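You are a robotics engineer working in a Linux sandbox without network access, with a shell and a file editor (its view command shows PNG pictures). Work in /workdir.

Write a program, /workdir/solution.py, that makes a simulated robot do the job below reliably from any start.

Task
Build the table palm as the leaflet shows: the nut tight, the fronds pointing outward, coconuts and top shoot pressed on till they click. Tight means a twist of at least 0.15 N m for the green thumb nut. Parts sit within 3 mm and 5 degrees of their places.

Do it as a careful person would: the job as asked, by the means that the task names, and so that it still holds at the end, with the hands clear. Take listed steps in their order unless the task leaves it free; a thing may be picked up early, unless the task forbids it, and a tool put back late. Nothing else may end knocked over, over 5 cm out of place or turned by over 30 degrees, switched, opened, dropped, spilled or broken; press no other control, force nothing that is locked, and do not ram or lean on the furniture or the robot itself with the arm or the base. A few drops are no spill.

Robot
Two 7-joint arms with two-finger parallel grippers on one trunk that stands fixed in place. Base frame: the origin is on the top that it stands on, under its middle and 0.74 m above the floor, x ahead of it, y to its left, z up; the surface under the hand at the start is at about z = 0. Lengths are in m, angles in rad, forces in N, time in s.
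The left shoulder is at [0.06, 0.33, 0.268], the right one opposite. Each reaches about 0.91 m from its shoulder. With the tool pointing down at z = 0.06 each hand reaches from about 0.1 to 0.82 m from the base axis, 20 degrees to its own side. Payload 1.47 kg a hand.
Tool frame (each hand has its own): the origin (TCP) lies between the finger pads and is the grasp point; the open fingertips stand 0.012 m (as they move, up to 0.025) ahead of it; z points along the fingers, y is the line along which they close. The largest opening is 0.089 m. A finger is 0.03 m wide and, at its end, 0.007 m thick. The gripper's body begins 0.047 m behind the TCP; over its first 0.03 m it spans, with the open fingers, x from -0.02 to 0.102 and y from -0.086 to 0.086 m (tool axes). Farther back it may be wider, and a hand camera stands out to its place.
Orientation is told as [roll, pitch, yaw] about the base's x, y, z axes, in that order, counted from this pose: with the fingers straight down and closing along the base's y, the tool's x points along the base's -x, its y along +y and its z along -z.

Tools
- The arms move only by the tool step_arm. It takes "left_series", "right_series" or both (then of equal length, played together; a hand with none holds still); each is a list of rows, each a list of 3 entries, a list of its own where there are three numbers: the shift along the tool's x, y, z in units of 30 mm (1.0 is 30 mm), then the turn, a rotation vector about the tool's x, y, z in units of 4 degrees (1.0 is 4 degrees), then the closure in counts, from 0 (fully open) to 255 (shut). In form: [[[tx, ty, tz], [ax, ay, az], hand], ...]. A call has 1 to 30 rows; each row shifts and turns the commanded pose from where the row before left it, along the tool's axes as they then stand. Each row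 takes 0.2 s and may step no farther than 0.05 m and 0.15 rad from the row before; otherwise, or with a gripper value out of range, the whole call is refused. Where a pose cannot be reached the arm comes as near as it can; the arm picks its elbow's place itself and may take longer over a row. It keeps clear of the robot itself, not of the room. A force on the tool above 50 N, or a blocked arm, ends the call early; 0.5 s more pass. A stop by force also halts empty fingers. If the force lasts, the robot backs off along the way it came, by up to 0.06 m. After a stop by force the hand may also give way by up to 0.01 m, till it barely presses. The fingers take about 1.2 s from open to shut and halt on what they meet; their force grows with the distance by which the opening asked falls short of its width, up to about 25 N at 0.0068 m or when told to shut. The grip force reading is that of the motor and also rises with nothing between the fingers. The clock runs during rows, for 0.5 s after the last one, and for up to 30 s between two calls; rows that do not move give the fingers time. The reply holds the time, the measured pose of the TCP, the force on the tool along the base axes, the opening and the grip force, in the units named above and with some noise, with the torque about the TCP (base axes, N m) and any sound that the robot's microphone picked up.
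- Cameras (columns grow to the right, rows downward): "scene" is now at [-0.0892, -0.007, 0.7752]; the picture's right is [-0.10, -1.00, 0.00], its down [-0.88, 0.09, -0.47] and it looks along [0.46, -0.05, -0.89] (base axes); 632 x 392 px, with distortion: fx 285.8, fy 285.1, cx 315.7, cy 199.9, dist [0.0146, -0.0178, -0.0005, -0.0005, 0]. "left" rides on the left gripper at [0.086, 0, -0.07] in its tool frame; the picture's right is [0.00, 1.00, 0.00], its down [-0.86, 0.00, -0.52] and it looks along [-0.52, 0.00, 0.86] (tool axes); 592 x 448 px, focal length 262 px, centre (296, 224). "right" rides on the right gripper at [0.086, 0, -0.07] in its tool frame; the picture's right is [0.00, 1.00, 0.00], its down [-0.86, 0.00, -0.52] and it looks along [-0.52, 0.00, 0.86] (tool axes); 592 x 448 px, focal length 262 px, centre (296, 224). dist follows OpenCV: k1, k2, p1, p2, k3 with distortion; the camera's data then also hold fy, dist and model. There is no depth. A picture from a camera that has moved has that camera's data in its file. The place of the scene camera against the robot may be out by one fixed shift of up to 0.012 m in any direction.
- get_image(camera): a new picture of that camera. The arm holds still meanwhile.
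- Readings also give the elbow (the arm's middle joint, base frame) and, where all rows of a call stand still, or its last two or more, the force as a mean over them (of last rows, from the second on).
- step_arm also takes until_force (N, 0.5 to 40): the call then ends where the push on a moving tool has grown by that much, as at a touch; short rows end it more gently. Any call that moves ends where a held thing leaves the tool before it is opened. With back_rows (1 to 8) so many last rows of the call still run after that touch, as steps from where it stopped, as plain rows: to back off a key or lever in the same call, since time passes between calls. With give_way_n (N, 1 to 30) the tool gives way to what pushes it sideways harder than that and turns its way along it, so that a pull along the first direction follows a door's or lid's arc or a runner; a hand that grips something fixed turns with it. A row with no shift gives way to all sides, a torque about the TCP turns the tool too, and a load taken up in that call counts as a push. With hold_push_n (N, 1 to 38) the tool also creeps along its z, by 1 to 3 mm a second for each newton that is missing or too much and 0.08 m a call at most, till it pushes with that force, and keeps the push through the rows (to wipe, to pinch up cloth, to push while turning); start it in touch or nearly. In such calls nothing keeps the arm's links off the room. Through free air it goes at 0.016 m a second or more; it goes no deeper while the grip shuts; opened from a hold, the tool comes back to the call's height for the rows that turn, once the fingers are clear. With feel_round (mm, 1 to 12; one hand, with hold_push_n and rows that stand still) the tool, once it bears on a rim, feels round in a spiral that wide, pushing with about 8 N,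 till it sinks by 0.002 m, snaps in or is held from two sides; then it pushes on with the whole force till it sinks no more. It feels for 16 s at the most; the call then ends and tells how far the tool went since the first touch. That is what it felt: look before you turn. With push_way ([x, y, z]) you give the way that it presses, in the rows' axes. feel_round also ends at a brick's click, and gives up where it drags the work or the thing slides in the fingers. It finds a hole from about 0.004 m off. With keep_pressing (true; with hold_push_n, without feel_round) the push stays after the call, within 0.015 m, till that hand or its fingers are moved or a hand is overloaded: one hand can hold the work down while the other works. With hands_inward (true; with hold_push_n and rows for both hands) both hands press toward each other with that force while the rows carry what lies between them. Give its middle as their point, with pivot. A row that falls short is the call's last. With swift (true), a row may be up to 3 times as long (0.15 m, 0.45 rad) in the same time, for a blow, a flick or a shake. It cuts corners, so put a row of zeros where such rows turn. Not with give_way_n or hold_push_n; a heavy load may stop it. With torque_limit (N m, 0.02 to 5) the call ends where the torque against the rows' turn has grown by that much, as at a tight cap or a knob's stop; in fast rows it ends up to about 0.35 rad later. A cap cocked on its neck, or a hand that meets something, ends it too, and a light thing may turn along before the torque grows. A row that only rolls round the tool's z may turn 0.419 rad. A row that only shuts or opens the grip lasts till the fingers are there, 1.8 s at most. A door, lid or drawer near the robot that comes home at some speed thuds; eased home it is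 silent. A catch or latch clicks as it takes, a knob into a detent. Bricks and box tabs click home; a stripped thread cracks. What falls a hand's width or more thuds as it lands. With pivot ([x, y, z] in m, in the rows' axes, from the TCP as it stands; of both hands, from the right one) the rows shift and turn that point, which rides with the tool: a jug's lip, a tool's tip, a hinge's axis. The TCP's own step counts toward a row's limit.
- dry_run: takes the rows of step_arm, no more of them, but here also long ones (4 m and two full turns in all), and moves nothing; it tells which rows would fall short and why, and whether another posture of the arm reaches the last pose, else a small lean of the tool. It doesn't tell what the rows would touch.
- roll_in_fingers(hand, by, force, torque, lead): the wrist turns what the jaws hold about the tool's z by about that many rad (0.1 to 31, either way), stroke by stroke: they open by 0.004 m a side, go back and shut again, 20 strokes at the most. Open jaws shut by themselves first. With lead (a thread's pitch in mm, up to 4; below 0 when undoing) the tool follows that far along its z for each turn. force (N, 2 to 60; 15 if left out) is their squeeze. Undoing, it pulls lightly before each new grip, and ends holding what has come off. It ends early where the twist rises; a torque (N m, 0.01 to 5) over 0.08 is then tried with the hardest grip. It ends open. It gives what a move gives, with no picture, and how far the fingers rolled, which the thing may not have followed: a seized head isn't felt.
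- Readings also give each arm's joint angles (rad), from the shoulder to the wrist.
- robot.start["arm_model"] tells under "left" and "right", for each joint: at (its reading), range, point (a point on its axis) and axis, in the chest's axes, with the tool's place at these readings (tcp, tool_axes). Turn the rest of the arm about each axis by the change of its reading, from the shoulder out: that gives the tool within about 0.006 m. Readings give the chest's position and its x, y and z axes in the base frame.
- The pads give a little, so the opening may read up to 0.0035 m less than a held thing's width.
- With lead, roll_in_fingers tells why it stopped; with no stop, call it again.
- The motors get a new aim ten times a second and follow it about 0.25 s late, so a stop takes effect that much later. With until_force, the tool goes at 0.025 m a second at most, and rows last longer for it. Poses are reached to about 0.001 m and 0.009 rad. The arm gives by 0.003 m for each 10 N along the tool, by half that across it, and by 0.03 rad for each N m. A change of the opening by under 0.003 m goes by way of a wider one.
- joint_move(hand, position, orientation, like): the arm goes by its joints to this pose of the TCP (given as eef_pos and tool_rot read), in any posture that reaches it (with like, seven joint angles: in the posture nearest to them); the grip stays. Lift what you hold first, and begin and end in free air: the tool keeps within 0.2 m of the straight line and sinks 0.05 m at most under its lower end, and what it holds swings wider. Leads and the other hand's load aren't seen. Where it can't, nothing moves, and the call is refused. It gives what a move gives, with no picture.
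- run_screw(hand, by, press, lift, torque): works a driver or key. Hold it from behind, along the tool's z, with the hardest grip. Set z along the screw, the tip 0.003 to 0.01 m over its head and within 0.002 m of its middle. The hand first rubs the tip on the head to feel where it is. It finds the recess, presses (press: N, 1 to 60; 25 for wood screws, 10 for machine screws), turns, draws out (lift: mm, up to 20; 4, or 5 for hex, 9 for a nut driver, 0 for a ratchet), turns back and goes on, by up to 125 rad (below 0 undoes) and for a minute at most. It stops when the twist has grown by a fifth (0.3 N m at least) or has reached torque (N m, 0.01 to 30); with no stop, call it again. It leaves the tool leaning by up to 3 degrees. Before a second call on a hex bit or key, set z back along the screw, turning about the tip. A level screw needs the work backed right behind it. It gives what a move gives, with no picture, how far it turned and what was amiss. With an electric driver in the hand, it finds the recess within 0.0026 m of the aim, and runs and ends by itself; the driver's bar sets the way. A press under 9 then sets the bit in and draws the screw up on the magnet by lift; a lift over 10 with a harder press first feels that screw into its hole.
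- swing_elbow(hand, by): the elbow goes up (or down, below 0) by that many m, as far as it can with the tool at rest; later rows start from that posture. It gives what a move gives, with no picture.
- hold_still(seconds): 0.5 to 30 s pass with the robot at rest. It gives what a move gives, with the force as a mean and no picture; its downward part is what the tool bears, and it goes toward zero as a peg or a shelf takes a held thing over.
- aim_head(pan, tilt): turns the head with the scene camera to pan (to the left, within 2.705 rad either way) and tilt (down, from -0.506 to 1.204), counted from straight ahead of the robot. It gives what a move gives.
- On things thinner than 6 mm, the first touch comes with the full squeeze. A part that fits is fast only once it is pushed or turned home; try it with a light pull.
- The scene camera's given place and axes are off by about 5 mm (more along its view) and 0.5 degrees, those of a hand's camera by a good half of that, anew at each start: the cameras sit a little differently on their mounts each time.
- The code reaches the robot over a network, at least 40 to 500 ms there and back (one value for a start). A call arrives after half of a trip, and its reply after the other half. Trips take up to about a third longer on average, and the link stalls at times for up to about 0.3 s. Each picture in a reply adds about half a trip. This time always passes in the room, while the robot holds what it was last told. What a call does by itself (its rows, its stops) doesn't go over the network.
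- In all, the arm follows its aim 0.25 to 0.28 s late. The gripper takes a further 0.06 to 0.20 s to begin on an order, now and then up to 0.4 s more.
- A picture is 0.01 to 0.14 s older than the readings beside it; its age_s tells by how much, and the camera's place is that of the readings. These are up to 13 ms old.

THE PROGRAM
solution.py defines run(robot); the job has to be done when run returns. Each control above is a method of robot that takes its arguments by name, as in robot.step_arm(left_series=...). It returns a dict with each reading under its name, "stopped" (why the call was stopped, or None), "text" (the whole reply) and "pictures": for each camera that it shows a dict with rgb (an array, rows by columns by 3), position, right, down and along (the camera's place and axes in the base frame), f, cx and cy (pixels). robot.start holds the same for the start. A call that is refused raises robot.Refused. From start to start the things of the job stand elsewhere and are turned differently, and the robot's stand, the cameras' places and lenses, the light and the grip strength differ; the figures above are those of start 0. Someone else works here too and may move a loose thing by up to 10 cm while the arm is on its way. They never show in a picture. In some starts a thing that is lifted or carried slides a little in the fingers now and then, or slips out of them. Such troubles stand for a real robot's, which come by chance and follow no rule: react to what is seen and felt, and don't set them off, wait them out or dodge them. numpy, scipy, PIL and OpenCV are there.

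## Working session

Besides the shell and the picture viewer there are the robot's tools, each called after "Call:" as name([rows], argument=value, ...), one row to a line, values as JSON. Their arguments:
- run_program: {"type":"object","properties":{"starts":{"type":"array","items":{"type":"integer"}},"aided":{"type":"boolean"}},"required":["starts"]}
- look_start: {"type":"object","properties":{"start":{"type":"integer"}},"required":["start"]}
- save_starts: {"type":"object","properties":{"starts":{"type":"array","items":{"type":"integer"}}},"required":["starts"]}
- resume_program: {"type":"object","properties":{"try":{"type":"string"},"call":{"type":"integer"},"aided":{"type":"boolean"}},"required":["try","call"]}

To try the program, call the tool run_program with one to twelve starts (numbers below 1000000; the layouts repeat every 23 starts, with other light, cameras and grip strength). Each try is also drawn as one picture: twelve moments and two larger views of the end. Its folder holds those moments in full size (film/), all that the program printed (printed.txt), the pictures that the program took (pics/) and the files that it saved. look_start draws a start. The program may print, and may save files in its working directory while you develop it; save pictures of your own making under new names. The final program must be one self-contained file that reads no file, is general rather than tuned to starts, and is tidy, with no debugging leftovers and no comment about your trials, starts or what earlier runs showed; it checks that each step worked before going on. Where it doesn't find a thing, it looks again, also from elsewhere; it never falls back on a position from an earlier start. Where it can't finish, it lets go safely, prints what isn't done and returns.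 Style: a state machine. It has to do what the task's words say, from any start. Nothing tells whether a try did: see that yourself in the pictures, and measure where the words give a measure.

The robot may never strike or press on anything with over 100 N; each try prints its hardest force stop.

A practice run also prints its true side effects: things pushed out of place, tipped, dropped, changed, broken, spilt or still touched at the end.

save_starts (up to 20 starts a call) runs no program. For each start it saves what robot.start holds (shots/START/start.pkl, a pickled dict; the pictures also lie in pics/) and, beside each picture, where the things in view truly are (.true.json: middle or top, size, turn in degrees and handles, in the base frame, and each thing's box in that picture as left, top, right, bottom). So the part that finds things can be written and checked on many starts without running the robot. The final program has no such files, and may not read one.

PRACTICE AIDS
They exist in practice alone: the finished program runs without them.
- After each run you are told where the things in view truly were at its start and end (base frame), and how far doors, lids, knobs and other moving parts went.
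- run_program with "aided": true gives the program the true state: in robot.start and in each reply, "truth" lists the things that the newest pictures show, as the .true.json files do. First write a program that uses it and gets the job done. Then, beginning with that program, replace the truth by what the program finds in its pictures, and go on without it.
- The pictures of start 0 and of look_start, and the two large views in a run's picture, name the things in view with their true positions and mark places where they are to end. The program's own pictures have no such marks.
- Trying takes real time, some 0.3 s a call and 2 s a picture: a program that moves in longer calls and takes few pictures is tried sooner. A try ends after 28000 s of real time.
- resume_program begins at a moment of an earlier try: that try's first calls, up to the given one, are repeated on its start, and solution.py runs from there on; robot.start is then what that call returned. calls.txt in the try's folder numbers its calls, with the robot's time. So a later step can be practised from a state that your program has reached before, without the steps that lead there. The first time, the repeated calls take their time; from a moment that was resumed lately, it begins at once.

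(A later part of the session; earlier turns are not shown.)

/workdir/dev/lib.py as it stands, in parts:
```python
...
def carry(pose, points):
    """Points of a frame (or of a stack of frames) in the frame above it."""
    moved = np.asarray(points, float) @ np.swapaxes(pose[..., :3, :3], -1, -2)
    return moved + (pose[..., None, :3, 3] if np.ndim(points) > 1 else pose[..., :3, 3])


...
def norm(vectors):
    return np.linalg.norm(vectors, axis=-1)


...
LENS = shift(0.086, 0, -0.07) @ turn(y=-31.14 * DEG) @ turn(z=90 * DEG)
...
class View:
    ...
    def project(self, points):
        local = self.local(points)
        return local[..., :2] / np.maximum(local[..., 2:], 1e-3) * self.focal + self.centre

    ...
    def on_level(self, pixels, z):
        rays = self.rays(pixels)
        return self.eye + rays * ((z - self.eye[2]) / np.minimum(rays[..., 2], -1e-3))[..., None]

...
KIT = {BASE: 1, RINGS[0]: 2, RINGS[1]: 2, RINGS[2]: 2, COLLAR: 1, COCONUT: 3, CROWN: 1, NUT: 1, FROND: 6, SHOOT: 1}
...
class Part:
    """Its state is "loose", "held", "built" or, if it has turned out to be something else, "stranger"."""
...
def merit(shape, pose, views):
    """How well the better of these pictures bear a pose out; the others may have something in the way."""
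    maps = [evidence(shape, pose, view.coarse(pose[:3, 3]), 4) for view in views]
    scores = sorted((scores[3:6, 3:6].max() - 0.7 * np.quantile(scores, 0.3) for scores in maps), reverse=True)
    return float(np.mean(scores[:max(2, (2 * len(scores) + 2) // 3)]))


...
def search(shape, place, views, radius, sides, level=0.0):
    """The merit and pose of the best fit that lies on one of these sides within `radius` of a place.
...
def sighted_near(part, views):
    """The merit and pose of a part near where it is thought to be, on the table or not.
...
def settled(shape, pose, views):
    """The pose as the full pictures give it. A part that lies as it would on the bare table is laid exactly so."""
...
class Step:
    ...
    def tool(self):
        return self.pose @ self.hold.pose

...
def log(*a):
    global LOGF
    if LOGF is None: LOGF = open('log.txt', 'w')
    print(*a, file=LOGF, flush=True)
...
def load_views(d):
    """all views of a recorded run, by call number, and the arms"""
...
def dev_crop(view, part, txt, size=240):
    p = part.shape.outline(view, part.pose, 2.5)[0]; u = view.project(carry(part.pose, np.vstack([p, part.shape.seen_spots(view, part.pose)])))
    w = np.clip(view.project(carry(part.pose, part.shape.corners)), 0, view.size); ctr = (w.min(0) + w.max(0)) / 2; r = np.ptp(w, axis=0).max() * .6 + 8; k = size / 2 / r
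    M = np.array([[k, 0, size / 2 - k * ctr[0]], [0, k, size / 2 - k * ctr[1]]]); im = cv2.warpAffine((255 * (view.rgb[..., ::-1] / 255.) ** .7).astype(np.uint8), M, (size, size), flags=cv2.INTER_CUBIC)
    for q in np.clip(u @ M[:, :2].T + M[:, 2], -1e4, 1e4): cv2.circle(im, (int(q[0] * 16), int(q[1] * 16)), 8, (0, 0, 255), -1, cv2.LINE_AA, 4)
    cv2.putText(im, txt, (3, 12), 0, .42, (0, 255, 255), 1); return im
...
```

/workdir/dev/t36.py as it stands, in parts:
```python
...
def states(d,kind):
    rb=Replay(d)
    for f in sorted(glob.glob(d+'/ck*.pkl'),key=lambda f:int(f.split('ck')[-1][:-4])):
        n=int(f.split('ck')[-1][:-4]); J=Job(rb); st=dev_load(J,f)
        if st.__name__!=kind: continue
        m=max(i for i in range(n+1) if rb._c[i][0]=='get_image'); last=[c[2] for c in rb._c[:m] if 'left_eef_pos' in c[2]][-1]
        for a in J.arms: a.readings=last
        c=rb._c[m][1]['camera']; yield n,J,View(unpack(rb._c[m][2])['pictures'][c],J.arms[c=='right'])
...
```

Call:
run_program(starts=[208,211,212,214,216,219])

```text
start 208: the program ran to its end; ended at 1724 s after 1133 calls; force stops 0; side effects: none; picture: runs/029_start208/film.png
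truly, at the start (base frame, m): large trunk ring middle [0.549, -0.245, 0.008], turned -159.0 degrees; large trunk ring middle [0.064, -0.143, 0.008], turned -33.0 degrees; medium trunk ring middle [0.417, 0.135, 0.008], turned -147.0 degrees; medium trunk ring middle [0.222, -0.138, 0.008], turned 147.0 degrees; small trunk ring middle [0.443, 0.047, 0.008], turned 30.0 degrees; small trunk ring middle [0.265, -0.244, 0.008], turned -41.0 degrees; coconut collar middle [0.43, -0.37, 0.015], turned -21.0 degrees; palm crown middle [0.265, -0.414, 0.013], turned -6.0 degrees; palm frond middle [0.362, 0.37, 0.016], turned -20.0 degrees; palm frond middle [0.134, 0.136, 0.016], turned -148.0 degrees; palm frond middle [0.181, -0.049, 0.016], turned 10.0 degrees; palm frond middle [0.393, 0.296, 0.016], turned 5.0 degrees; palm frond middle [0.306, 0.164, 0.024], turned 109.0 degrees; palm frond middle [0.572, 0.333, 0.016], turned -155.0 degrees; small coconut middle [0.626, -0.231, 0.014], turned 79.0 degrees; small coconut middle [0.374, -0.124, 0.014], turned 20.0 degrees
truly, at the end (base frame, m): large trunk ring middle [0.32, 0.019, 0.048], turned -135.0 degrees; large trunk ring middle [0.32, 0.02, 0.032], turned -90.0 degrees; medium trunk ring middle [0.321, 0.02, 0.064], turned -88.0 degrees; medium trunk ring middle [0.32, 0.019, 0.08], turned 166.0 degrees; small trunk ring middle [0.484, -0.084, 0.015], turned -31.0 degrees; small trunk ring middle [0.32, 0.019, 0.096], turned -29.0 degrees; coconut collar middle [0.43, -0.37, 0.015], turned -21.0 degrees; palm crown middle [0.265, -0.414, 0.013], turned -6.0 degrees; palm frond middle [0.362, 0.37, 0.016], turned -20.0 degrees; palm frond middle [0.134, 0.136, 0.016], turned -148.0 degrees; palm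 frond middle [0.181, -0.049, 0.016], turned 10.0 degrees; palm frond middle [0.393, 0.296, 0.016], turned 5.0 degrees; palm frond middle [0.306, 0.164, 0.024], turned 109.0 degrees; palm frond middle [0.572, 0.333, 0.016], turned -155.0 degrees; small coconut middle [0.626, -0.231, 0.014], turned 79.0 degrees; small coconut middle [0.374, -0.124, 0.014], turned 20.0 degrees
Not done: 1 small ring not built in, 1 collar not built in, 3 coconut not built in, 1 crown not built in, 1 nut not built in, 6 frond not built in, 1 top shoot not built in, nut not tight. Troubles: ['take: the grip failed', 'plan: no way to take the small ring', 'plan: no way to take the small ring']

start 211: the program ran to its end; ended at 1963 s after 996 calls; force stops 0; side effects: none; picture: runs/029_start211/film.png
truly, at the start (base frame, m): large trunk ring middle [0.365, 0.214, 0.008], turned -48.0 degrees; large trunk ring middle [0.329, 0.098, 0.008], turned -134.0 degrees; medium trunk ring middle [0.2, 0.296, 0.008], turned 54.0 degrees; medium trunk ring middle [0.192, 0.211, 0.008], turned -46.0 degrees; small trunk ring middle [0.307, 0.319, 0.008], turned 37.0 degrees; small trunk ring middle [0.407, 0.136, 0.008], turned 40.0 degrees; coconut collar middle [0.239, 0.049, 0.015], turned 137.0 degrees; palm crown middle [0.066, 0.107, 0.013], turned -45.0 degrees; palm frond middle [0.416, 0.388, 0.016], turned 93.0 degrees; palm frond middle [0.411, 0.572, 0.016], turned 71.0 degrees; palm frond middle [0.641, 0.458, 0.024], turned -157.0 degrees; palm frond middle [0.676, 0.585, 0.016], turned -72.0 degrees; palm frond middle [0.746, 0.379, 0.029], turned 46.0 degrees; palm frond middle [0.799, 0.461, 0.016], turned 142.0 degrees; small coconut middle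 [0.467, -0.114, 0.014], turned -7.0 degrees; small coconut middle [0.551, 0.171, 0.014], turned -159.0 degrees
truly, at the end (base frame, m): large trunk ring middle [0.489, 0.248, 0.032], turned -29.0 degrees; large trunk ring middle [0.488, 0.248, 0.048], turned 180.0 degrees; medium trunk ring middle [0.488, 0.248, 0.064], turned -108.0 degrees; medium trunk ring middle [0.488, 0.248, 0.08], turned 150.0 degrees; coconut collar middle [0.488, 0.248, 0.135], turned 78.0 degrees; palm crown middle [0.487, 0.248, 0.163], turned 124.0 degrees; palm frond middle [0.416, 0.388, 0.016], turned 93.0 degrees; palm frond middle [0.411, 0.572, 0.016], turned 71.0 degrees; palm frond middle [0.641, 0.458, 0.024], turned -157.0 degrees; palm frond middle [0.676, 0.585, 0.016], turned -72.0 degrees; palm frond middle [0.746, 0.379, 0.029], turned 46.0 degrees; palm frond middle [0.799, 0.461, 0.016], turned 142.0 degrees; green thumb nut middle [0.488, 0.248, 0.186], turned 116.0 degrees; top shoot middle [0.267, -0.039, 0.022], turned -1.0 degrees; box leaflet middle [0.062, -0.57, 0.133], turned -135.0 degrees
Not done: 6 frond not built in, 1 top shoot not built in. Troubles: []

start 212: the program ran to its end; ended at 1796 s after 1088 calls; force stops 0; side effects: none; picture: runs/029_start212/film.png
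truly, at the start (base frame, m): large trunk ring middle [0.363, -0.075, 0.008], turned -82.0 degrees; large trunk ring middle [0.286, -0.067, 0.008], turned -155.0 degrees; medium trunk ring middle [0.45, 0.011, 0.008], turned -172.0 degrees; medium trunk ring middle [0.208, -0.054, 0.008], turned -52.0 degrees; small trunk ring middle [0.112, -0.159, 0.008], turned 109.0 degrees; small trunk ring middle [0.182, -0.17, 0.008], turned 16.0 degrees; coconut collar middle [0.407, -0.295, 0.015], turned -173.0 degrees; palm crown middle [0.23, -0.26, 0.013], turned -90.0 degrees; palm frond middle [0.126, 0.214, 0.016], turned -174.0 degrees; palm frond middle [0.42, 0.189, 0.016], turned 170.0 degrees; palm frond middle [0.31, 0.333, 0.029], turned 90.0 degrees; palm frond middle [0.169, 0.11, 0.016], turned 59.0 degrees; palm frond middle [0.397, 0.418, 0.016], turned 66.0 degrees; palm frond middle [0.526, 0.416, 0.016], turned -140.0 degrees; small coconut middle [0.444, 0.105, 0.014], turned -162.0 degrees; small coconut middle [0.146, 0.003, 0.014], turned 63.0 degrees
truly, at the end (base frame, m): large trunk ring middle [0.32, 0.07, 0.032], turned -45.0 degrees; large trunk ring middle [0.32, 0.071, 0.048], turned -31.0 degrees; medium trunk ring middle [0.319, 0.07, 0.064], turned 164.0 degrees; medium trunk ring middle [0.32, 0.07, 0.08], turned -16.0 degrees; coconut collar middle [0.319, 0.07, 0.135], turned 56.0 degrees; palm crown middle [0.32, 0.07, 0.163], turned -87.0 degrees; palm frond middle [0.126, 0.214, 0.016], turned -174.0 degrees; palm frond middle [0.42, 0.189, 0.016], turned 170.0 degrees; palm frond middle [0.31, 0.333, 0.029], turned 90.0 degrees; palm frond middle [0.169, 0.11, 0.016], turned 59.0 degrees; palm frond middle [0.397, 0.418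, 0.016], turned 66.0 degrees; palm frond middle [0.526, 0.416, 0.016], turned -140.0 degrees; small coconut middle [0.321, 0.096, 0.135], turned 62.0 degrees; green thumb nut middle [0.32, 0.07, 0.186], turned -98.0 degrees; top shoot middle [0.589, -0.196, 0.022], turned -85.0 degrees; white treat box right front ear middle [0.209, -0.706, 0.002], turned to -0.0 degrees (shut 90.0, open 0.0)
truly, parts that move: white treat box right front ear turns from 90 (shut) to 0 (open) degrees: -0 at the start, -0 to -0 on the way, -0 at the end
Not done: 6 frond not built in, 1 top shoot not built in. Troubles: ['put_down: stopped on the way', 'put_down: stopped on the way']

start 214: the program ran to its end; ended at 1999 s after 1090 calls; force stops 0; side effects: none; picture: runs/029_start214/film.png
truly, at the start (base frame, m): large trunk ring middle [0.197, -0.006, 0.008], turned 122.0 degrees; large trunk ring middle [0.388, -0.288, 0.008], turned -93.0 degrees; medium trunk ring middle [0.235, -0.183, 0.008], turned -84.0 degrees; medium trunk ring middle [0.151, -0.275, 0.008], turned -39.0 degrees; small trunk ring middle [0.12, -0.02, 0.008], turned 40.0 degrees; small trunk ring middle [0.447, -0.49, 0.008], turned 96.0 degrees; coconut collar middle [0.37, -0.396, 0.015], turned -79.0 degrees; palm crown middle [0.247, -0.4, 0.013], turned -24.0 degrees; palm frond middle [0.21, 0.183, 0.029], turned 90.0 degrees; palm frond middle [0.26, 0.183, 0.029], turned 90.0 degrees; palm frond middle [0.358, 0.296, 0.016], turned -91.0 degrees; palm frond middle [0.532, 0.241, 0.016], turned -10.0 degrees; palm frond middle [0.41, 0.183, 0.029], turned 90.0 degrees; palm frond middle [0.303, 0.046, 0.016], turned -142.0 degrees; small coconut middle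 [0.619, -0.387, 0.014], turned 49.0 degrees; small coconut middle [0.254, -0.239, 0.014], turned 36.0 degrees
truly, at the end (base frame, m): large trunk ring middle [0.32, -0.08, 0.032], turned 150.0 degrees; large trunk ring middle [0.32, -0.079, 0.048], turned 73.0 degrees; medium trunk ring middle [0.319, -0.08, 0.064], turned -121.0 degrees; medium trunk ring middle [0.32, -0.08, 0.08], turned -120.0 degrees; coconut collar middle [0.32, -0.08, 0.135], turned 156.0 degrees; palm crown middle [0.319, -0.08, 0.163], turned 19.0 degrees; palm frond middle [0.21, 0.183, 0.029], turned 90.0 degrees; palm frond middle [0.26, 0.183, 0.029], turned 90.0 degrees; palm frond middle [0.358, 0.296, 0.016], turned -91.0 degrees; palm frond middle [0.532, 0.241, 0.016], turned -10.0 degrees; palm frond middle [0.41, 0.183, 0.029], turned 90.0 degrees; palm frond middle [0.303, 0.046, 0.016], turned -142.0 degrees; green thumb nut middle [0.32, -0.08, 0.186], turned -176.0 degrees; top shoot middle [0.365, -0.212, 0.022], turned 17.0 degrees; cracker pack middle [0.245, -0.705, 0.015], turned -4.0 degrees; white treat box right front ear middle [0.209, -0.856, 0.002], turned to -0.0 degrees (shut 90.0, open 0.0)
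truly, parts that move: white treat box right front ear turns from 90 (shut) to 0 (open) degrees: -0 at the start, -0 to -0 on the way, -0 at the end
Not done: 6 frond not built in, 1 top shoot not built in. Troubles: ['take: the coconut is not as it was seen', 'take: the grip failed']

start 216: the program ran to its end; ended at 3116 s after 1611 calls; force stops 0; side effects: none; picture: runs/029_start216/film.png
truly, at the start (base frame, m): large trunk ring middle [0.441, -0.071, 0.008], turned -62.0 degrees; large trunk ring middle [0.357, -0.349, 0.008], turned 103.0 degrees; medium trunk ring middle [0.089, -0.149, 0.008], turned 141.0 degrees; medium trunk ring middle [0.329, -0.258, 0.008], turned 55.0 degrees; small trunk ring middle [0.24, -0.245, 0.008], turned 22.0 degrees; small trunk ring middle [0.175, -0.182, 0.008], turned -99.0 degrees; coconut collar middle [0.439, -0.43, 0.015], turned 2.0 degrees; palm crown middle [0.264, -0.355, 0.013], turned 93.0 degrees; palm frond middle [0.169, -0.031, 0.016], turned -93.0 degrees; palm frond middle [0.342, 0.244, 0.024], turned -117.0 degrees; palm frond middle [0.317, -0.151, 0.016], turned -17.0 degrees; palm frond middle [0.509, 0.287, 0.016], turned -7.0 degrees; palm frond middle [0.332, 0.102, 0.016], turned -156.0 degrees; palm frond middle [0.093, 0.05, 0.016], turned -107.0 degrees; small coconut middle [0.574, -0.307, 0.014], turned 175.0 degrees; small coconut middle [0.449, 0.087, 0.014], turned 98.0 degrees
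truly, at the end (base frame, m): large trunk ring middle [0.319, -0.03, 0.032], turned -15.0 degrees; large trunk ring middle [0.32, -0.03, 0.048], turned 1.0 degrees; medium trunk ring middle [0.319, -0.03, 0.08], turned -31.0 degrees; medium trunk ring middle [0.32, -0.029, 0.064], turned 88.0 degrees; coconut collar middle [0.32, -0.03, 0.134], turned 64.0 degrees; palm crown middle [0.319, -0.03, 0.162], turned -86.0 degrees; palm frond middle [0.169, -0.031, 0.016], turned -93.0 degrees; palm frond middle [0.342, 0.244, 0.024], turned -117.0 degrees; palm frond middle [0.317, -0.151, 0.016], turned -17.0 degrees; palm frond middle [0.509, 0.287, 0.016], turned -7.0 degrees; palm frond middle [0.332, 0.102, 0.016], turned -156.0 degrees; palm frond middle [0.093, 0.05, 0.016], turned -107.0 degrees; green thumb nut middle [0.343, -0.308, 0.012], turned 31.0 degrees; top shoot middle [0.289, -0.467, 0.022], turned 13.0 degrees; cracker pack middle [0.245, -0.655, 0.015], turned -4.0 degrees; white treat box right front ear middle [0.209, -0.806, 0.002], turned to -0.0 degrees (shut 90.0, open 0.0)
truly, parts that move: white treat box right front ear turns from 90 (shut) to 0 (open) degrees: -0 at the start, -0 to -0 on the way, -0 at the end
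Not done: 1 nut not built in, 6 frond not built in, 1 top shoot not built in, nut not tight. Troubles: ['lift: the part did not come up', 'lift: the part did not come up']

start 219: the program ran to its end; ended at 1971 s after 1217 calls; force stops 0; side effects: none; picture: runs/029_start219/film.png
truly, at the start (base frame, m): large trunk ring middle [0.263, 0.118, 0.008], turned 104.0 degrees; large trunk ring middle [0.319, -0.417, 0.008], turned 80.0 degrees; medium trunk ring middle [0.209, 0.039, 0.008], turned -116.0 degrees; medium trunk ring middle [0.175, -0.082, 0.008], turned -175.0 degrees; small trunk ring middle [0.104, -0.081, 0.008], turned 151.0 degrees; small trunk ring middle [0.138, -0.156, 0.008], turned 73.0 degrees; coconut collar middle [0.578, -0.37, 0.015], turned -87.0 degrees; palm crown middle [0.172, -0.415, 0.013], turned 68.0 degrees; palm frond middle [0.209, 0.251, 0.029], turned 88.0 degrees; palm frond middle [0.259, 0.249, 0.029], turned 88.0 degrees; palm frond middle [0.083, 0.126, 0.016], turned 119.0 degrees; palm frond middle [0.367, 0.28, 0.016], turned -19.0 degrees; palm frond middle [0.416, 0.098, 0.016], turned -29.0 degrees; palm frond middle [0.459, 0.242, 0.029], turned 88.0 degrees; small coconut middle [0.267, -0.331, 0.014], turned -53.0 degrees; small coconut middle [0.195, -0.272, 0.014], turned 153.0 degrees
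truly, at the end (base frame, m): large trunk ring middle [0.32, -0.03, 0.032], turned 0.0 degrees; large trunk ring middle [0.321, -0.03, 0.048], turned 10.0 degrees; medium trunk ring middle [0.32, -0.03, 0.064], turned -135.0 degrees; medium trunk ring middle [0.32, -0.03, 0.08], turned -136.0 degrees; coconut collar middle [0.32, -0.029, 0.135], turned -30.0 degrees; palm crown middle [0.32, -0.03, 0.163], turned 148.0 degrees; palm frond middle [0.209, 0.251, 0.029], turned 88.0 degrees; palm frond middle [0.259, 0.249, 0.029], turned 88.0 degrees; palm frond middle [0.083, 0.126, 0.016], turned 119.0 degrees; palm frond middle [0.367, 0.28, 0.016], turned -19.0 degrees; palm frond middle [0.416, 0.098, 0.016], turned -29.0 degrees; palm frond middle [0.459, 0.242, 0.029], turned 88.0 degrees; green thumb nut middle [0.32, -0.03, 0.186], turned -111.0 degrees; top shoot middle [0.379, -0.142, 0.022], turned 95.0 degrees; cracker pack middle [0.245, -0.655, 0.015], turned -4.0 degrees; white treat box right front ear middle [0.209, -0.806, 0.002], turned to -0.0 degrees (shut 90.0, open 0.0)
truly, parts that move: white treat box right front ear turns from 90 (shut) to 0 (open) degrees: -0 at the start, -0 to -0 on the way, -0 at the end
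Not done: 6 frond not built in, 1 top shoot not built in. Troubles: ['lift: the part did not come up', 'hand_over: stopped on the way', 'lift: the part did not come up']
```

```bash
cd /workdir/runs; ls | tail -8; for d in 029_*; do echo "=== $d"; grep -an "SCRAMBLE\|TROUBLE" $d/log.txt | cut -c1-150; done
```

```text
028_start205
028_start206
029_start208
029_start211
029_start212
029_start214
029_start216
029_start219
=== 029_start208
54:SCRAMBLE large ring (1, 0, 0) take:r 2.3 a54/-9 > put down:r 1.0 a54/-9
90:SCRAMBLED to [ 0.342  -0.308   0.0251] [-0. -1.  0.]
690:SCRAMBLE small ring (0, 0, 1) None
691:SCRAMBLE small ring (0, 0, 1) None
692:SCRAMBLE small ring (1, 0, 0) take:l 2.7 a-35/3 > put down:l 1.5 a-35/3
721:!! TROUBLE Setback('stopped on the way')
748:!! TROUBLE Setback('no way to take the small ring')
858:!! TROUBLE Setback('no way to take the small ring')
907:!! TROUBLE Setback('no way to take the small ring')
927:!! TROUBLE Setback('the grip failed')
995:!! TROUBLE Setback('no way to take the small ring')
1044:!! TROUBLE Setback('no way to take the small ring')
=== 029_start211
54:SCRAMBLE large ring (0, 0, 1) None
55:SCRAMBLE large ring (0, 0, 1) None
56:SCRAMBLE large ring (1, 0, 0) take:l 2.1 a-31/6 > put down:l 1.6 a-31/6
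89:SCRAMBLED to [0.502  0.552  0.0251] [ 0.866 -0.5   -0.   ]
378:SCRAMBLE small ring (1, 0, 0) take:l 2.6 a-35/3 > put down:l 1.6 a-35/3
408:SCRAMBLED to [0.3066 0.3204 0.0076] [0.0011 0.0022 1.    ]
504:SCRAMBLE collar (0, 0, 1) take:r 4.1 b-15/0 > hand over:l 4.1 c-150/0 > put down:l 1.2 c-150/0
562:SCRAMBLED to [0.282 0.072 0.015] [-0.  0. -1.]
654:SCRAMBLE coconut (0.75, 0, 0.66) None
655:SCRAMBLE coconut (0.75, 0, 0.66) None
656:SCRAMBLE coconut (0.84, 0, -0.54) take:l 2.5 b45/0 > put down:l 1.0 b45/0
690:SCRAMBLED to [0.302  0.052  0.0101] [0.4206 0.7285 0.5408]
883:SCRAMBLE crown (0.39, 0, 0.92) take:r 7.8 a0/0 > hand over:l 7.6 b-150/0 > put down:l 1.4 b-150/0
943:SCRAMBLED to [0.262  0.092  0.0175] [ 0.3903 -0.     -0.9207]
1028:SCRAMBLE nut (1, 0, 0) take:l 3.8 c60/-2 > put down:l 1.0 c60/-2
1056:SCRAMBLED to [0.3741 0.257  0.0104] [ 0.0035 -0.0032  1.    ]
=== 029_start212
54:SCRAMBLE large ring (0, 0, 1) None
55:SCRAMBLE large ring (0, 0, 1) None
56:SCRAMBLE large ring (1, 0, 0) take:l 1.9 a-31/6 > put down:l 1.4 a-31/6
81:!! TROUBLE Setback('stopped on the way')
97:SCRAMBLED to [ 0.342  -0.188   0.0251] [ 0.5   -0.866 -0.   ]
290:SCRAMBLE small ring (0, 0, 1) None
291:SCRAMBLE small ring (0, 0, 1) None
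292:SCRAMBLE small ring (1, 0, 0) take:l 2.5 a-35/3 > put down:l 1.4 a-35/3
318:!! TROUBLE Setback('stopped on the way')
334:SCRAMBLED to [ 0.342  -0.188   0.0174] [ 0.866 -0.5   -0.   ]
649:SCRAMBLE collar (0.675, 0, 0.737) take:l 3.4 b15/0 > hand over:r 3.3 c90/0 > put down:r 1.0 c90/0
706:SCRAMBLED to [ 0.342  -0.168   0.0184] [-0.6754  0.     -0.7374]
788:SCRAMBLE coconut (0.84, 0, -0.54) take:r 1.9 b45/0 > put down:r 1.0 b45/0
826:SCRAMBLED to [ 0.342  -0.208   0.0101] [-0.5948  0.5948  0.5408]
1003:SCRAMBLE crown (0, 0, 1) take:l 7.3 a10/-9 > hand over:r 6.5 b-150/0 > put down:r 1.5 b-150/0
1063:SCRAMBLED to [ 0.322 -0.208  0.013] [-0.  0. -1.]
1146:SCRAMBLE nut (1, 0, 0) None
1147:SCRAMBLE nut (0, 0, 1) None
=== 029_start214
54:SCRAMBLE large ring (1, 0, 0) take:r 2.1 a-27/6 > put down:r 1.7 a-27/6
87:SCRAMBLED to [ 0.542  -0.368   0.0251] [ 0.866 -0.5   -0.   ]
286:SCRAMBLE small ring (1, 0, 0) take:r 2.7 a-35/3 > put down:r 1.6 a-35/3
316:SCRAMBLED to [ 0.4473 -0.4905  0.0071] [-0.003  -0.0049  1.    ]
415:SCRAMBLE collar (0.675, 0, 0.737) take:r 3.6 b15/0 > hand over:l 3.3 c105/0 > put down:l 1.2 c105/0
474:SCRAMBLED to [ 0.362  -0.348   0.0184] [-0.6754  0.     -0.7374]
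560:SCRAMBLE coconut (0.75, 0, 0.66) None
561:SCRAMBLE coconut (0.75, 0, 0.66) None
562:SCRAMBLE coconut (0.84, 0, -0.54) take:l 3.2 b45/0 > put down:l 1.2 b45/0
598:SCRAMBLED to [ 0.362  -0.348   0.0101] [-0.4206 -0.7285  0.5408]
696:!! TROUBLE Setback('the coconut is not as it was seen')
852:!! TROUBLE Setback('the grip failed')
945:SCRAMBLE crown (0, 0, 1) take:r 7.1 a-34/9 > hand over:l 5.6 b-150/0 > put down:l 1.1 b-150/0
1003:SCRAMBLED to [ 0.322 -0.368  0.013] [-0.  0. -1.]
1083:SCRAMBLE nut (0, 0, 1) None
1084:SCRAMBLE nut (1, 0, 0) take:l 5.7 c60/-2 > put down:l 1.2 c60/-2
1117:SCRAMBLED to [ 0.362  -0.348   0.0126] [ 0.7071 -0.7071 -0.    ]
=== 029_start216
53:SCRAMBLE large ring (0, 0, 1) None
54:SCRAMBLE large ring (0, 0, 1) None
55:SCRAMBLE large ring (1, 0, 0) take:l 2.1 a-31/6 > put down:l 1.4 a-31/6
93:SCRAMBLED to [ 0.362  -0.328   0.0251] [0.5   0.866 0.   ]
173:!! TROUBLE Setback('the part did not come up')
326:SCRAMBLE small ring (0, 0, 1) None
327:SCRAMBLE small ring (0, 0, 1) None
328:SCRAMBLE small ring (1, 0, 0) take:l 2.5 a-35/3 > put down:l 1.4 a-35/3
355:SCRAMBLED to [ 0.2415 -0.2461  0.008 ] [-0.0001 -0.0016  1.    ]
451:SCRAMBLE collar (0, 0, 1) take:r 4.1 b-15/0 > hand over:l 4.0 c-150/0 > put down:l 1.2 c-150/0
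474:!! TROUBLE Setback('the part did not come up')
540:SCRAMBLE coconut (1, 0, 0) take:l 5.3 b60/0 > put down:l 1.1 b60/0
578:SCRAMBLED to [ 0.362  -0.288   0.0102] [-0. -1.  0.]
759:SCRAMBLE crown (0.39, 0, 0.92) take:l 7.8 a10/-9 > hand over:r 7.0 b-150/0 > put down:r 2.0 b-150/0
820:SCRAMBLED to [ 0.322  -0.308   0.0175] [ 0.3903 -0.     -0.9207]
899:SCRAMBLE nut (1, 0, 0) take:r 2.0 c60/-2 > put down:r 1.0 c60/-2
932:SCRAMBLED to [ 0.342  -0.308   0.0126] [-0.2588  0.9659 -0.    ]
=== 029_start219
54:SCRAMBLE large ring (1, 0, 0) take:l 2.2 a-35/6 > put down:l 1.3 a-35/6
91:SCRAMBLED to [ 0.362  -0.368   0.0251] [0.5   0.866 0.   ]
290:SCRAMBLE small ring (1, 0, 0) take:l 3.3 a-37/3 > put down:l 2.1 a-37/3
322:SCRAMBLED to [ 0.362  -0.308   0.0174] [ 0.5   -0.866 -0.   ]
757:!! TROUBLE Setback('the part has left the fingers')
820:SCRAMBLE collar (0.675, 0, 0.737) take:r 3.9 b0/0 > hand over:l 3.9 c90/0 > put down:l 1.6 c90/0
843:!! TROUBLE Setback('the part did not come up')
907:SCRAMBLE coconut (1, 0, 0) take:l 3.1 b60/0 > put down:l 1.1 b60/0
947:SCRAMBLED to [ 0.342  -0.308   0.0102] [0.7071 0.7071 0.    ]
1130:SCRAMBLE crown (0.39, 0, 0.92) take:r 7.5 a-34/9 > hand over:l 5.4 b-150/0 > put down:l 1.0 b-150/0
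1156:!! TROUBLE Setback('stopped on the way')
1188:!! TROUBLE Setback('the part did not come up')
1245:SCRAMBLE nut (0, 0, 1) None
1246:SCRAMBLE nut (1, 0, 0) take:l 2.5 c60/-2 > put down:l 1.1 c60/-2
1282:SCRAMBLED to [ 0.342  -0.308   0.0126] [ 0.9659 -0.2588  0.    ]
```

```bash
cd /workdir/dev; cat lg.sh; grep -a "^==\|^found\|^locate\|TROUBLE\|SCRAMBLE\|^step\|^hover\|^gap" ../runs/029_start208/log.txt | awk 'NR>18' | cut -c1-125 | sed 's/ cpu.*//' | awk '{printf "%s | ", $0} NR%4==0{print ""}' | cut -c1-330 | head -130
```

```text
#!/bin/bash
# lg.sh run_start from to : compact log lines
sed -n "$2,$3p" /workdir/runs/$1*/log.txt | sed -E -e 's/ step_arm//' -e 's/ cpu [0-9]+ [0-9:]+( [0-9]+MB)?//' -e 's/stopped in row ([0-9]+) \((left|right) hand\):/STOP\1/' -e 's/the force on the tool changed by as much.?/force/' -e "s/'until_force'/uf/" -e 's/, / /g' -e 's/  +/ /g' | cut -c1-${4:-190}
found coconut 0.49 [389. -72.  14.] tilt 0 | found base 0.44 [321.  20.  94.] tilt 0 | found top shoot 0.37 [ 336. -221.   22.] tilt 0 | found coconut 0.36 [ 468. -112.   10.] tilt 90 | 
== choose   call 60 | == locate_palm   call 60 | == choose   call 73 | SCRAMBLE large ring (1, 0, 0) take:r 2.3 a54/-9 > put down:r 1.0 a54/-9 | 
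== locate large ring  call 73 | locate 0.62 survey 0.62 | == plan large ring  call 83 | == take large ring  call 83 | 
step take:r 2.3 a54/-9 > put down:r 1.0 a54/-9 open 64 at [ 549. -244.   -0.] tool [95. 54. -0.] out [0.   0.   0.04] | hover 0.70 | gap 47.7 of 50.2 [-0.7  0.2  0.2  1.5  0.1  3.3] | == lift large ring  call 93 | 
== proceed large ring  call 95 | step put down:r 1.0 a54/-9 open 64 at [ 334. -309.   25.] tool [ 10. -36.  -0.] out None | == put_down large ring  call 95 | SCRAMBLED to [ 0.342  -0.308   0.0251] [-0. -1.  0.] | 
== choose large ring  call 104 | == seek large ring  call 104 | == choose large ring  call 122 | found large ring 0.58 [ 341. -302.   25.] tilt 90 | 
== locate large ring  call 122 | locate 0.58 survey 0.58 | == plan large ring  call 132 | == take large ring  call 132 | 
step take:l 5.2 b90/0 > put down:l 5.0 b90/0 > take:r 4.0 a-37/6 > mount:r 1.3 a-37/6 open 66 at [ 333. -303.   23.] tool [ 9 | hover 0.69 | gap 49.6 of 52.0 [-0.   0.   0.3 -5.1 -2.8 -4.1] | == lift large ring  call 142 | 
== proceed large ring  call 144 | step put down:l 5.0 b90/0 > take:r 4.0 a-37/6 > mount:r 1.3 a-37/6 open 66 at [ 338. -301.   25.] tool [-60.  -0.  15.] out N | == put_down large ring  call 144 | == choose large ring  call 153 | 
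== locate large ring  call 153 | locate 0.48 survey 0.59 | == plan large ring  call 159 | == take large ring  call 159 | 
step take:l 2.0 a-37/6 > mount:l 1.3 a-37/6 open 64 at [  64. -144.    0.] tool [-18. -37.  -0.] out [-0.   -0.    0.04] | hover 0.49 | gap 50.2 of 50.2 [ 0.4 -0.1  0.3 -4.3 -0.5 -6.4] | == lift large ring  call 168 | 
== proceed large ring  call 170 | step mount:l 1.3 a-37/6 open 64 at [320.  20.  24.] tool [-75. -37.   0.] out None | == bring large ring  call 170 | == enter large ring  call 175 | 
== seat large ring  call 176 | == check large ring  call 181 | == choose large ring  call 182 | == locate large ring  call 182 | 
locate 0.72 survey 0.58 | == plan large ring  call 192 | == take large ring  call 192 | step take:l 5.2 b105/0 > put down:l 5.1 b105/0 > take:r 4.1 a-37/6 > mount:r 1.4 a-37/6 open 66 at [ 334. -304.   23.] tool [ | 
hover 0.75 | gap 49.8 of 52.0 [-0.5  0.1 -0.9 -0.9 -2.9 -2.7] | == lift large ring  call 205 | == proceed large ring  call 207 | 
step put down:l 5.1 b105/0 > take:r 4.1 a-37/6 > mount:r 1.4 a-37/6 open 66 at [ 338. -301.   25.] tool [-58.  15.  15.] out  | == put_down large ring  call 207 | == choose large ring  call 216 | == locate large ring  call 216 | 
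locate 0.74 survey 0.72 | == plan large ring  call 226 | == take large ring  call 226 | step take:l 5.2 b105/0 > put down:l 5.1 b105/0 > take:r 4.1 a-37/6 > mount:r 1.4 a-37/6 open 66 at [ 333. -305.   23.] tool [ | 
hover 0.71 | gap 49.9 of 52.0 [0.1 0.6 0.2 0.1 4.4 2.6] | == lift large ring  call 239 | == proceed large ring  call 241 | 
step put down:l 5.1 b105/0 > take:r 4.1 a-37/6 > mount:r 1.4 a-37/6 open 66 at [ 338. -301.   25.] tool [-58.  15.  15.] out  | == put_down large ring  call 241 | == choose large ring  call 250 | == locate large ring  call 250 | 
locate 0.70 survey 0.74 | == plan large ring  call 260 | == take large ring  call 260 | step take:l 5.2 b105/0 > put down:l 5.1 b105/0 > take:r 4.1 a-37/6 > mount:r 1.4 a-37/6 open 66 at [ 334. -304.   22.] tool [ | 
hover 0.72 | gap 50.0 of 52.0 [ 0.2  0.5 -0.7  3.8 -5.2  2.6] | == lift large ring  call 273 | == proceed large ring  call 275 | 
step put down:l 5.1 b105/0 > take:r 4.1 a-37/6 > mount:r 1.4 a-37/6 open 66 at [ 338. -301.   25.] tool [-58.  15.  15.] out  | == put_down large ring  call 275 | == choose large ring  call 284 | == locate large ring  call 284 | 
locate 0.68 survey 0.70 | == plan large ring  call 294 | == take large ring  call 294 | step take:l 5.2 b105/0 > put down:l 5.1 b105/0 > take:r 4.0 a-37/6 > mount:r 1.4 a-37/6 open 66 at [ 334. -305.   22.] tool [ | 
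hover 0.73 | gap 49.5 of 52.0 [-1.  -0.6 -0.4 -2.4  4.9  4.6] | == lift large ring  call 307 | == proceed large ring  call 309 | 
step put down:l 5.1 b105/0 > take:r 4.0 a-37/6 > mount:r 1.4 a-37/6 open 66 at [ 339. -301.   25.] tool [-68.  15.  15.] out  | == put_down large ring  call 309 | == choose large ring  call 318 | == locate large ring  call 318 | 
locate 0.68 survey 0.68 | == plan large ring  call 328 | == take large ring  call 328 | step take:l 5.2 b105/0 > put down:l 5.1 b105/0 > take:r 4.0 a-37/6 > mount:r 1.4 a-37/6 open 66 at [ 337. -303.   22.] tool [ | 
hover 0.69 | gap 49.6 of 52.0 [ 0.2  0.1  0.5 -4.1 -3.8  1.3] | == lift large ring  call 341 | == proceed large ring  call 343 | 
step put down:l 5.1 b105/0 > take:r 4.0 a-37/6 > mount:r 1.4 a-37/6 open 66 at [ 339. -301.   25.] tool [-68.  15.  15.] out  | == put_down large ring  call 343 | == choose large ring  call 352 | == locate large ring  call 352 | 
locate 0.71 survey 0.68 | == plan large ring  call 362 | == take large ring  call 362 | step take:l 5.4 b105/0 > put down:l 5.1 b105/0 > take:r 4.0 a-37/6 > mount:r 1.4 a-37/6 open 66 at [ 336. -303.   22.] tool [ | 
hover 0.67 | gap 49.5 of 52.0 [ 0.3  0.3 -0.  -0.9  1.9 -3.4] | == lift large ring  call 375 | == proceed large ring  call 377 | 
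step put down:l 5.1 b105/0 > take:r 4.0 a-37/6 > mount:r 1.4 a-37/6 open 66 at [ 339. -301.   25.] tool [-68.  15.  15.] out  | == put_down large ring  call 377 | == choose large ring  call 386 | == locate large ring  call 386 | 
locate 0.70 survey 0.71 | == plan large ring  call 396 | == take large ring  call 396 | step take:l 5.2 b105/0 > put down:l 5.1 b105/0 > take:r 4.1 a-37/6 > mount:r 1.4 a-37/6 open 66 at [ 334. -303.   23.] tool [ | 
hover 0.73 | gap 49.9 of 52.0 [ 0.3  0.3 -0.2 -0.6  4.  -4.3] | == lift large ring  call 409 | == proceed large ring  call 411 | 
step put down:l 5.1 b105/0 > take:r 4.1 a-37/6 > mount:r 1.4 a-37/6 open 66 at [ 338. -301.   25.] tool [-58.  15.  15.] out  | == put_down large ring  call 411 | == choose large ring  call 420 | == locate large ring  call 420 | 
locate 0.73 survey 0.70 | == plan large ring  call 430 | == take large ring  call 430 | step take:l 5.2 b105/0 > put down:l 5.1 b105/0 > take:r 4.1 a-37/6 > mount:r 1.4 a-37/6 open 66 at [ 334. -304.   22.] tool [ | 
hover 0.70 | gap 49.7 of 52.0 [ 0.5 -0.8  0.1  7.2 -4.8 -6.8] | == lift large ring  call 443 | == proceed large ring  call 445 | 
step put down:l 5.1 b105/0 > take:r 4.1 a-37/6 > mount:r 1.4 a-37/6 open 66 at [ 338. -301.   25.] tool [-58.  15.  15.] out  | == put_down large ring  call 445 | == choose large ring  call 454 | == locate large ring  call 454 | 
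locate 0.71 survey 0.73 | == plan large ring  call 464 | == take large ring  call 464 | step take:l 5.2 b105/0 > put down:l 5.1 b105/0 > take:r 4.1 a-37/6 > mount:r 1.4 a-37/6 open 66 at [ 334. -305.   22.] tool [ | 
hover 0.72 | gap 49.8 of 52.0 [ 0.4 -0.5 -0.6  2.7 -0.7 -0. ] | == lift large ring  call 477 | == proceed large ring  call 479 | 
step put down:l 5.1 b105/0 > take:r 4.1 a-37/6 > mount:r 1.4 a-37/6 open 66 at [ 338. -301.   25.] tool [-58.  15.  15.] out  | == put_down large ring  call 479 | == choose large ring  call 488 | == locate large ring  call 488 | 
locate 0.72 survey 0.71 | == plan large ring  call 498 | == take large ring  call 498 | step take:l 5.2 b105/0 > put down:l 5.1 b105/0 > take:r 4.1 a-37/6 > mount:r 1.4 a-37/6 open 66 at [ 334. -305.   22.] tool [ | 
hover 0.73 | gap 49.7 of 52.0 [ 0.6  0.3 -0.6  0.7 -5.1  1. ] | == lift large ring  call 511 | == proceed large ring  call 513 | 
step hand over:r 4.6 a-37/3 > mount:r 1.4 a-37/3 open 64 at [499.   7. 357.] tool [129.  17.  44.] out [-0.0145 -0.0252  0.02 | == hand_over large ring  call 513 | gap 50.0 of 50.2 [ 0.   0.4 -0.5 -6.2  9.4  0.2] | == proceed large ring  call 536 | 
step mount:r 1.4 a-37/3 open 64 at [320.  20.  40.] tool [ 30. -37.  -0.] out None | == bring large ring  call 536 | == enter large ring  call 541 | == seat large ring  call 542 | 
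== check large ring  call 547 | == choose large ring  call 548 | == locate medium ring  call 548 | locate 1.05 survey 1.03 | 
== plan medium ring  call 558 | == take medium ring  call 558 | step take:l 2.2 a-35/6 > mount:l 1.5 a-35/6 open 56 at [417. 134.   0.] tool [-72. -35.   0.] out [0.   0.   0.04] | hover 0.77 | 
gap 40.6 of 42.2 [-0.1  0.3 -0.4  1.9 -5.4 -4.2] | == lift medium ring  call 567 | == proceed medium ring  call 569 | step mount:l 1.9 a-35/6 open 56 at [320.  20.  56.] tool [-15. -35.  -0.] out None | 
== bring medium ring  call 569 | == enter medium ring  call 574 | == seat medium ring  call 575 | == check medium ring  call 580 | 
== choose medium ring  call 581 | == locate medium ring  call 581 | locate 0.99 survey 0.94 | == plan medium ring  call 591 | 
== take medium ring  call 591 | step take:r 1.8 a-27/3 > mount:r 1.2 a-27/3 open 56 at [ 222. -137.   -0.] tool [ 42. -27.  -0.] out [ 0.   -0.    0.04] | hover 0.78 | gap 40.5 of 42.2 [ 0.8  0.2  0.2  2.8 -0.5 -2.8] | 
== lift medium ring  call 600 | == proceed medium ring  call 602 | step mount:r 0.9 a-27/3 open 56 at [320.  20.  72.] tool [ 60. -27.   0.] out None | == bring medium ring  call 602 | 
== enter medium ring  call 607 | == seat medium ring  call 608 | == check medium ring  call 613 | == choose medium ring  call 614 | 
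SCRAMBLE small ring (0, 0, 1) None | SCRAMBLE small ring (0, 0, 1) None | SCRAMBLE small ring (1, 0, 0) take:l 2.7 a-35/3 > put down:l 1.5 a-35/3 | == locate small ring  call 614 | 
locate 1.03 survey 1.16 | == plan small ring  call 624 | == take small ring  call 624 | step take:l 2.7 a-35/3 > put down:l 1.5 a-35/3 open 49 at [443.  47.   0.] tool [-135.  -35.    0.] out [ 0.   -0.    0.04] | 
hover 0.74 | gap 34.1 of 34.8 [ 0.4  0.2 -0.2 -7.6 -5.1 -0.2] | == lift small ring  call 634 | == proceed small ring  call 636 | 
step put down:l 1.5 a-35/3 open 49 at [ 349. -312.   17.] tool [-30.  55.   0.] out None | == put_down small ring  call 636 | !! TROUBLE Setback('stopped on the way') | == recover small ring  call 638 | 
== choose small ring  call 642 | == seek small ring  call 642 | == choose small ring  call 673 | found small ring 0.42 [483. -86.   8.] tilt 0 | 
== locate small ring  call 673 | locate 0.49 survey 0.42 | == plan small ring  call 679 | !! TROUBLE Setback('no way to take the small ring') | 
== recover small ring  call 679 | == choose small ring  call 679 | == locate small ring  call 679 | locate 0.00 survey 1.10 | 
== choose small ring  call 689 | == seek small ring  call 689 | == choose small ring  call 727 | found small ring 1.2 [ 220. -165.    8.] tilt 0 | 
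found small ring 0.16 [ 366. -518.   17.] tilt 90 | == locate small ring  call 727 | locate 0.98 survey 1.20 | == plan small ring  call 733 | 
== take small ring  call 733 | step take:r 2.0 a-31/6 > mount:r 1.5 a-31/6 open 49 at [ 220. -166.   -0.] tool [ 35. -31.  -0.] out [ 0.   -0.    0.04] | hover 0.71 | gap 33.0 of 34.8 [ 0.3 -0.1  0.1  2.1  1.5  1.8] | 
== lift small ring  call 742 | == proceed small ring  call 744 | step mount:r 1.0 a-31/6 open 49 at [320.  20.  88.] tool [ 45. -31.   0.] out None | == bring small ring  call 744 | 
== enter small ring  call 749 | == seat small ring  call 750 | == check small ring  call 755 | == choose small ring  call 756 | 
== locate small ring  call 756 | locate 0.27 survey 0.16 | == choose small ring  call 765 | == survey small ring  call 765 | 
found small ring 0.47 [484. -86.   8.] tilt 0 | == choose small ring  call 824 | == locate small ring  call 824 | locate 0.49 survey 0.47 | 
== plan small ring  call 831 | !! TROUBLE Setback('no way to take the small ring') | == recover small ring  call 831 | == choose small ring  call 831 | 
found small ring 0.16 [ 239. -504.   17.] tilt 90 | == locate small ring  call 831 | locate 0.24 survey 0.16 | == choose small ring  call 841 | 
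found small ring 0.16 [ 355. -516.   17.] tilt 90 | == locate small ring  call 841 | locate 0.17 survey 0.16 | == choose small ring  call 847 | 
== survey small ring  call 847 | found small ring 0.55 [485. -86.   8.] tilt 0 | == choose small ring  call 906 | == locate small ring  call 906 | 
locate 0.48 survey 0.55 | == plan small ring  call 913 | !! TROUBLE Setback('no way to take the small ring') | == recover small ring  call 913 | 
== choose small ring  call 913 | found small ring 0.29 [ 368. -525.   17.] tilt 90 | == locate small ring  call 913 | locate 0.33 survey 0.29 | 
== plan small ring  call 923 | == take small ring  call 923 | step take:r 7.5 b-75/0 > put down:r 4.2 b-75/0 > take:r 2.5 a54/-9 > mount:r 0.9 a54/-9 open 50 at [ 360. -504.   26.] tool [ | hover 0.17 | 
!! TROUBLE Setback('the grip failed') | == recover small ring  call 929 | == choose small ring  call 929 | == locate small ring  call 929 | 
locate 0.20 survey 0.33 | == choose small ring  call 935 | == seek small ring  call 935 | == choose small ring  call 965 | 
found small ring 0.32 [ 375. -505.   17.] tilt 90 | == locate small ring  call 965 | locate 0.26 survey 0.32 | == choose small ring  call 971 | 
found small ring 0.15 [471. 238.  17.] tilt 90 | == locate small ring  call 971 | locate 0.18 survey 0.15 | == choose small ring  call 981 | 
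== survey small ring  call 981 | found small ring 0.52 [484. -85.   8.] tilt 0 | == choose small ring  call 1041 | == locate small ring  call 1041 | 
locate 0.50 survey 0.52 | == plan small ring  call 1048 | !! TROUBLE Setback('no way to take the small ring') | == recover small ring  call 1048 | 
== choose small ring  call 1048 | found small ring 0.27 [ 374. -510.   17.] tilt 90 | == locate small ring  call 1048 | locate 0.24 survey 0.27 | 
== choose small ring  call 1058 | found small ring 0.23 [ 461. -282.   17.] tilt 90 | == locate small ring  call 1058 | locate 0.14 survey 0.23 | 
== choose small ring  call 1064 | == survey small ring  call 1064 | found small ring 0.47 [484. -86.   8.] tilt 0 | == choose small ring  call 1123 | 
== locate small ring  call 1123 | locate 0.49 survey 0.47 | == plan small ring  call 1130 | !! TROUBLE Setback('no way to take the small ring') | 
== recover small ring  call 1130 | == choose small ring  call 1130 | == finish small ring  call 1130 | 
```

```bash
cd /workdir/dev; export OMP_NUM_THREADS=1 OPENBLAS_NUM_THREADS=1; cat show.py; cat > x4.py <<'EOF'
from t36 import *
import re
# x4.py run  call_of_locate ... : big crops of the locate views with the fit, and the fit
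d='/workdir/runs/'+sys.argv[1]
arms,V=load_views(d); L=open(d+'/log.txt').read(); S=[(n,J) for n,J,v in states(d,'choose')]
rows=[]
for a in map(int,sys.argv[2:]):
    name=re.search(r'== locate ([a-z ]*?) +call %d '%a,L); 
    J=[J for n,J in S if n<=a][-1]
    ks=[k for k in V if k>a][:2]; vs=[V[k] for k in ks]
    for w in vs: w.arm=J.arms[w.arm.side=='right']
    s=[k for k in KIT if k.name==name.group(1)][0]
    aim=np.mean([w.on_level(w.project(carry(w.tool@LENS@w.arm.mount,(0,-.22,.975))*0+carry(w.tool@LENS@w.arm.mount,(0,-.022,.0975))),.012) for w in vs],0)
    p=min([p for p in J.table.parts+J.leads if p.shape is s],key=lambda p:norm(p.middle-aim))
    sc,q=sighted_near(p,vs); q=settled(s,q,vs)
    print(a,s.name,'%.2f'%sc,(carry(q,s.middle)*1000).round(1),'down',(-q[2,:3]).round(2),'low %.1f'%(1000*carry(q,s.corners)[:,2].min()))
    rows.append(np.hstack([dev_crop(w,Part(s,q),'%d %.2f'%(a,merit(s,q,[w])),300) for w in vs]))
    pickle.dump(q,open('/tmp/q%d.pkl'%a,'wb'))
while len(rows)%2: rows.append(rows[0]*0)
cv2.imwrite('../v/a.png',np.vstack([np.hstack(rows[i:i+2]) for i in range(0,len(rows),2)]))
EOF
timeout 300 python3 x4.py 029_start208 122 216 673 824 906 913
```

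```text
import sys,glob,cv2,numpy as np
d=glob.glob('/workdir/runs/%s*'%sys.argv[1])[0]; a,b=(int(x) for x in sys.argv[2:4]); cols=int(sys.argv[4]) if len(sys.argv)>4 else 8
ims=[cv2.imread(f) for f in sorted(glob.glob(d+'/show/*.png')) if a<=int(f.split('/')[-1][:4])<=b]; print(len(ims)); ims=ims[:cols*6]
while len(ims)%cols: ims.append(ims[0]*0)
cv2.imwrite('/workdir/v/a.png',np.vstack([np.hstack(ims[i:i+cols]) for i in range(0,len(ims),cols)]))
122 large ring 0.58 [ 340.4 -301.9   23.2] down [ 0.97 -0.23  0.01] low -2.8
216 large ring 0.74 [ 337.1 -311.5   22.5] down [ 0.97 -0.26  0.01] low -3.5
673 small ring 0.49 [484.  -85.7  14.1] down [0.34 0.02 0.94] low 0.7
824 small ring 0.49 [483.9 -85.5  13.9] down [0.35 0.02 0.94] low 0.4
906 small ring 0.48 [483.2 -85.3  14. ] down [0.35 0.01 0.94] low 0.6
913 small ring 0.33 [ 365.8 -504.    21.3] down [ 0.75 -0.1   0.65] low 2.7
```

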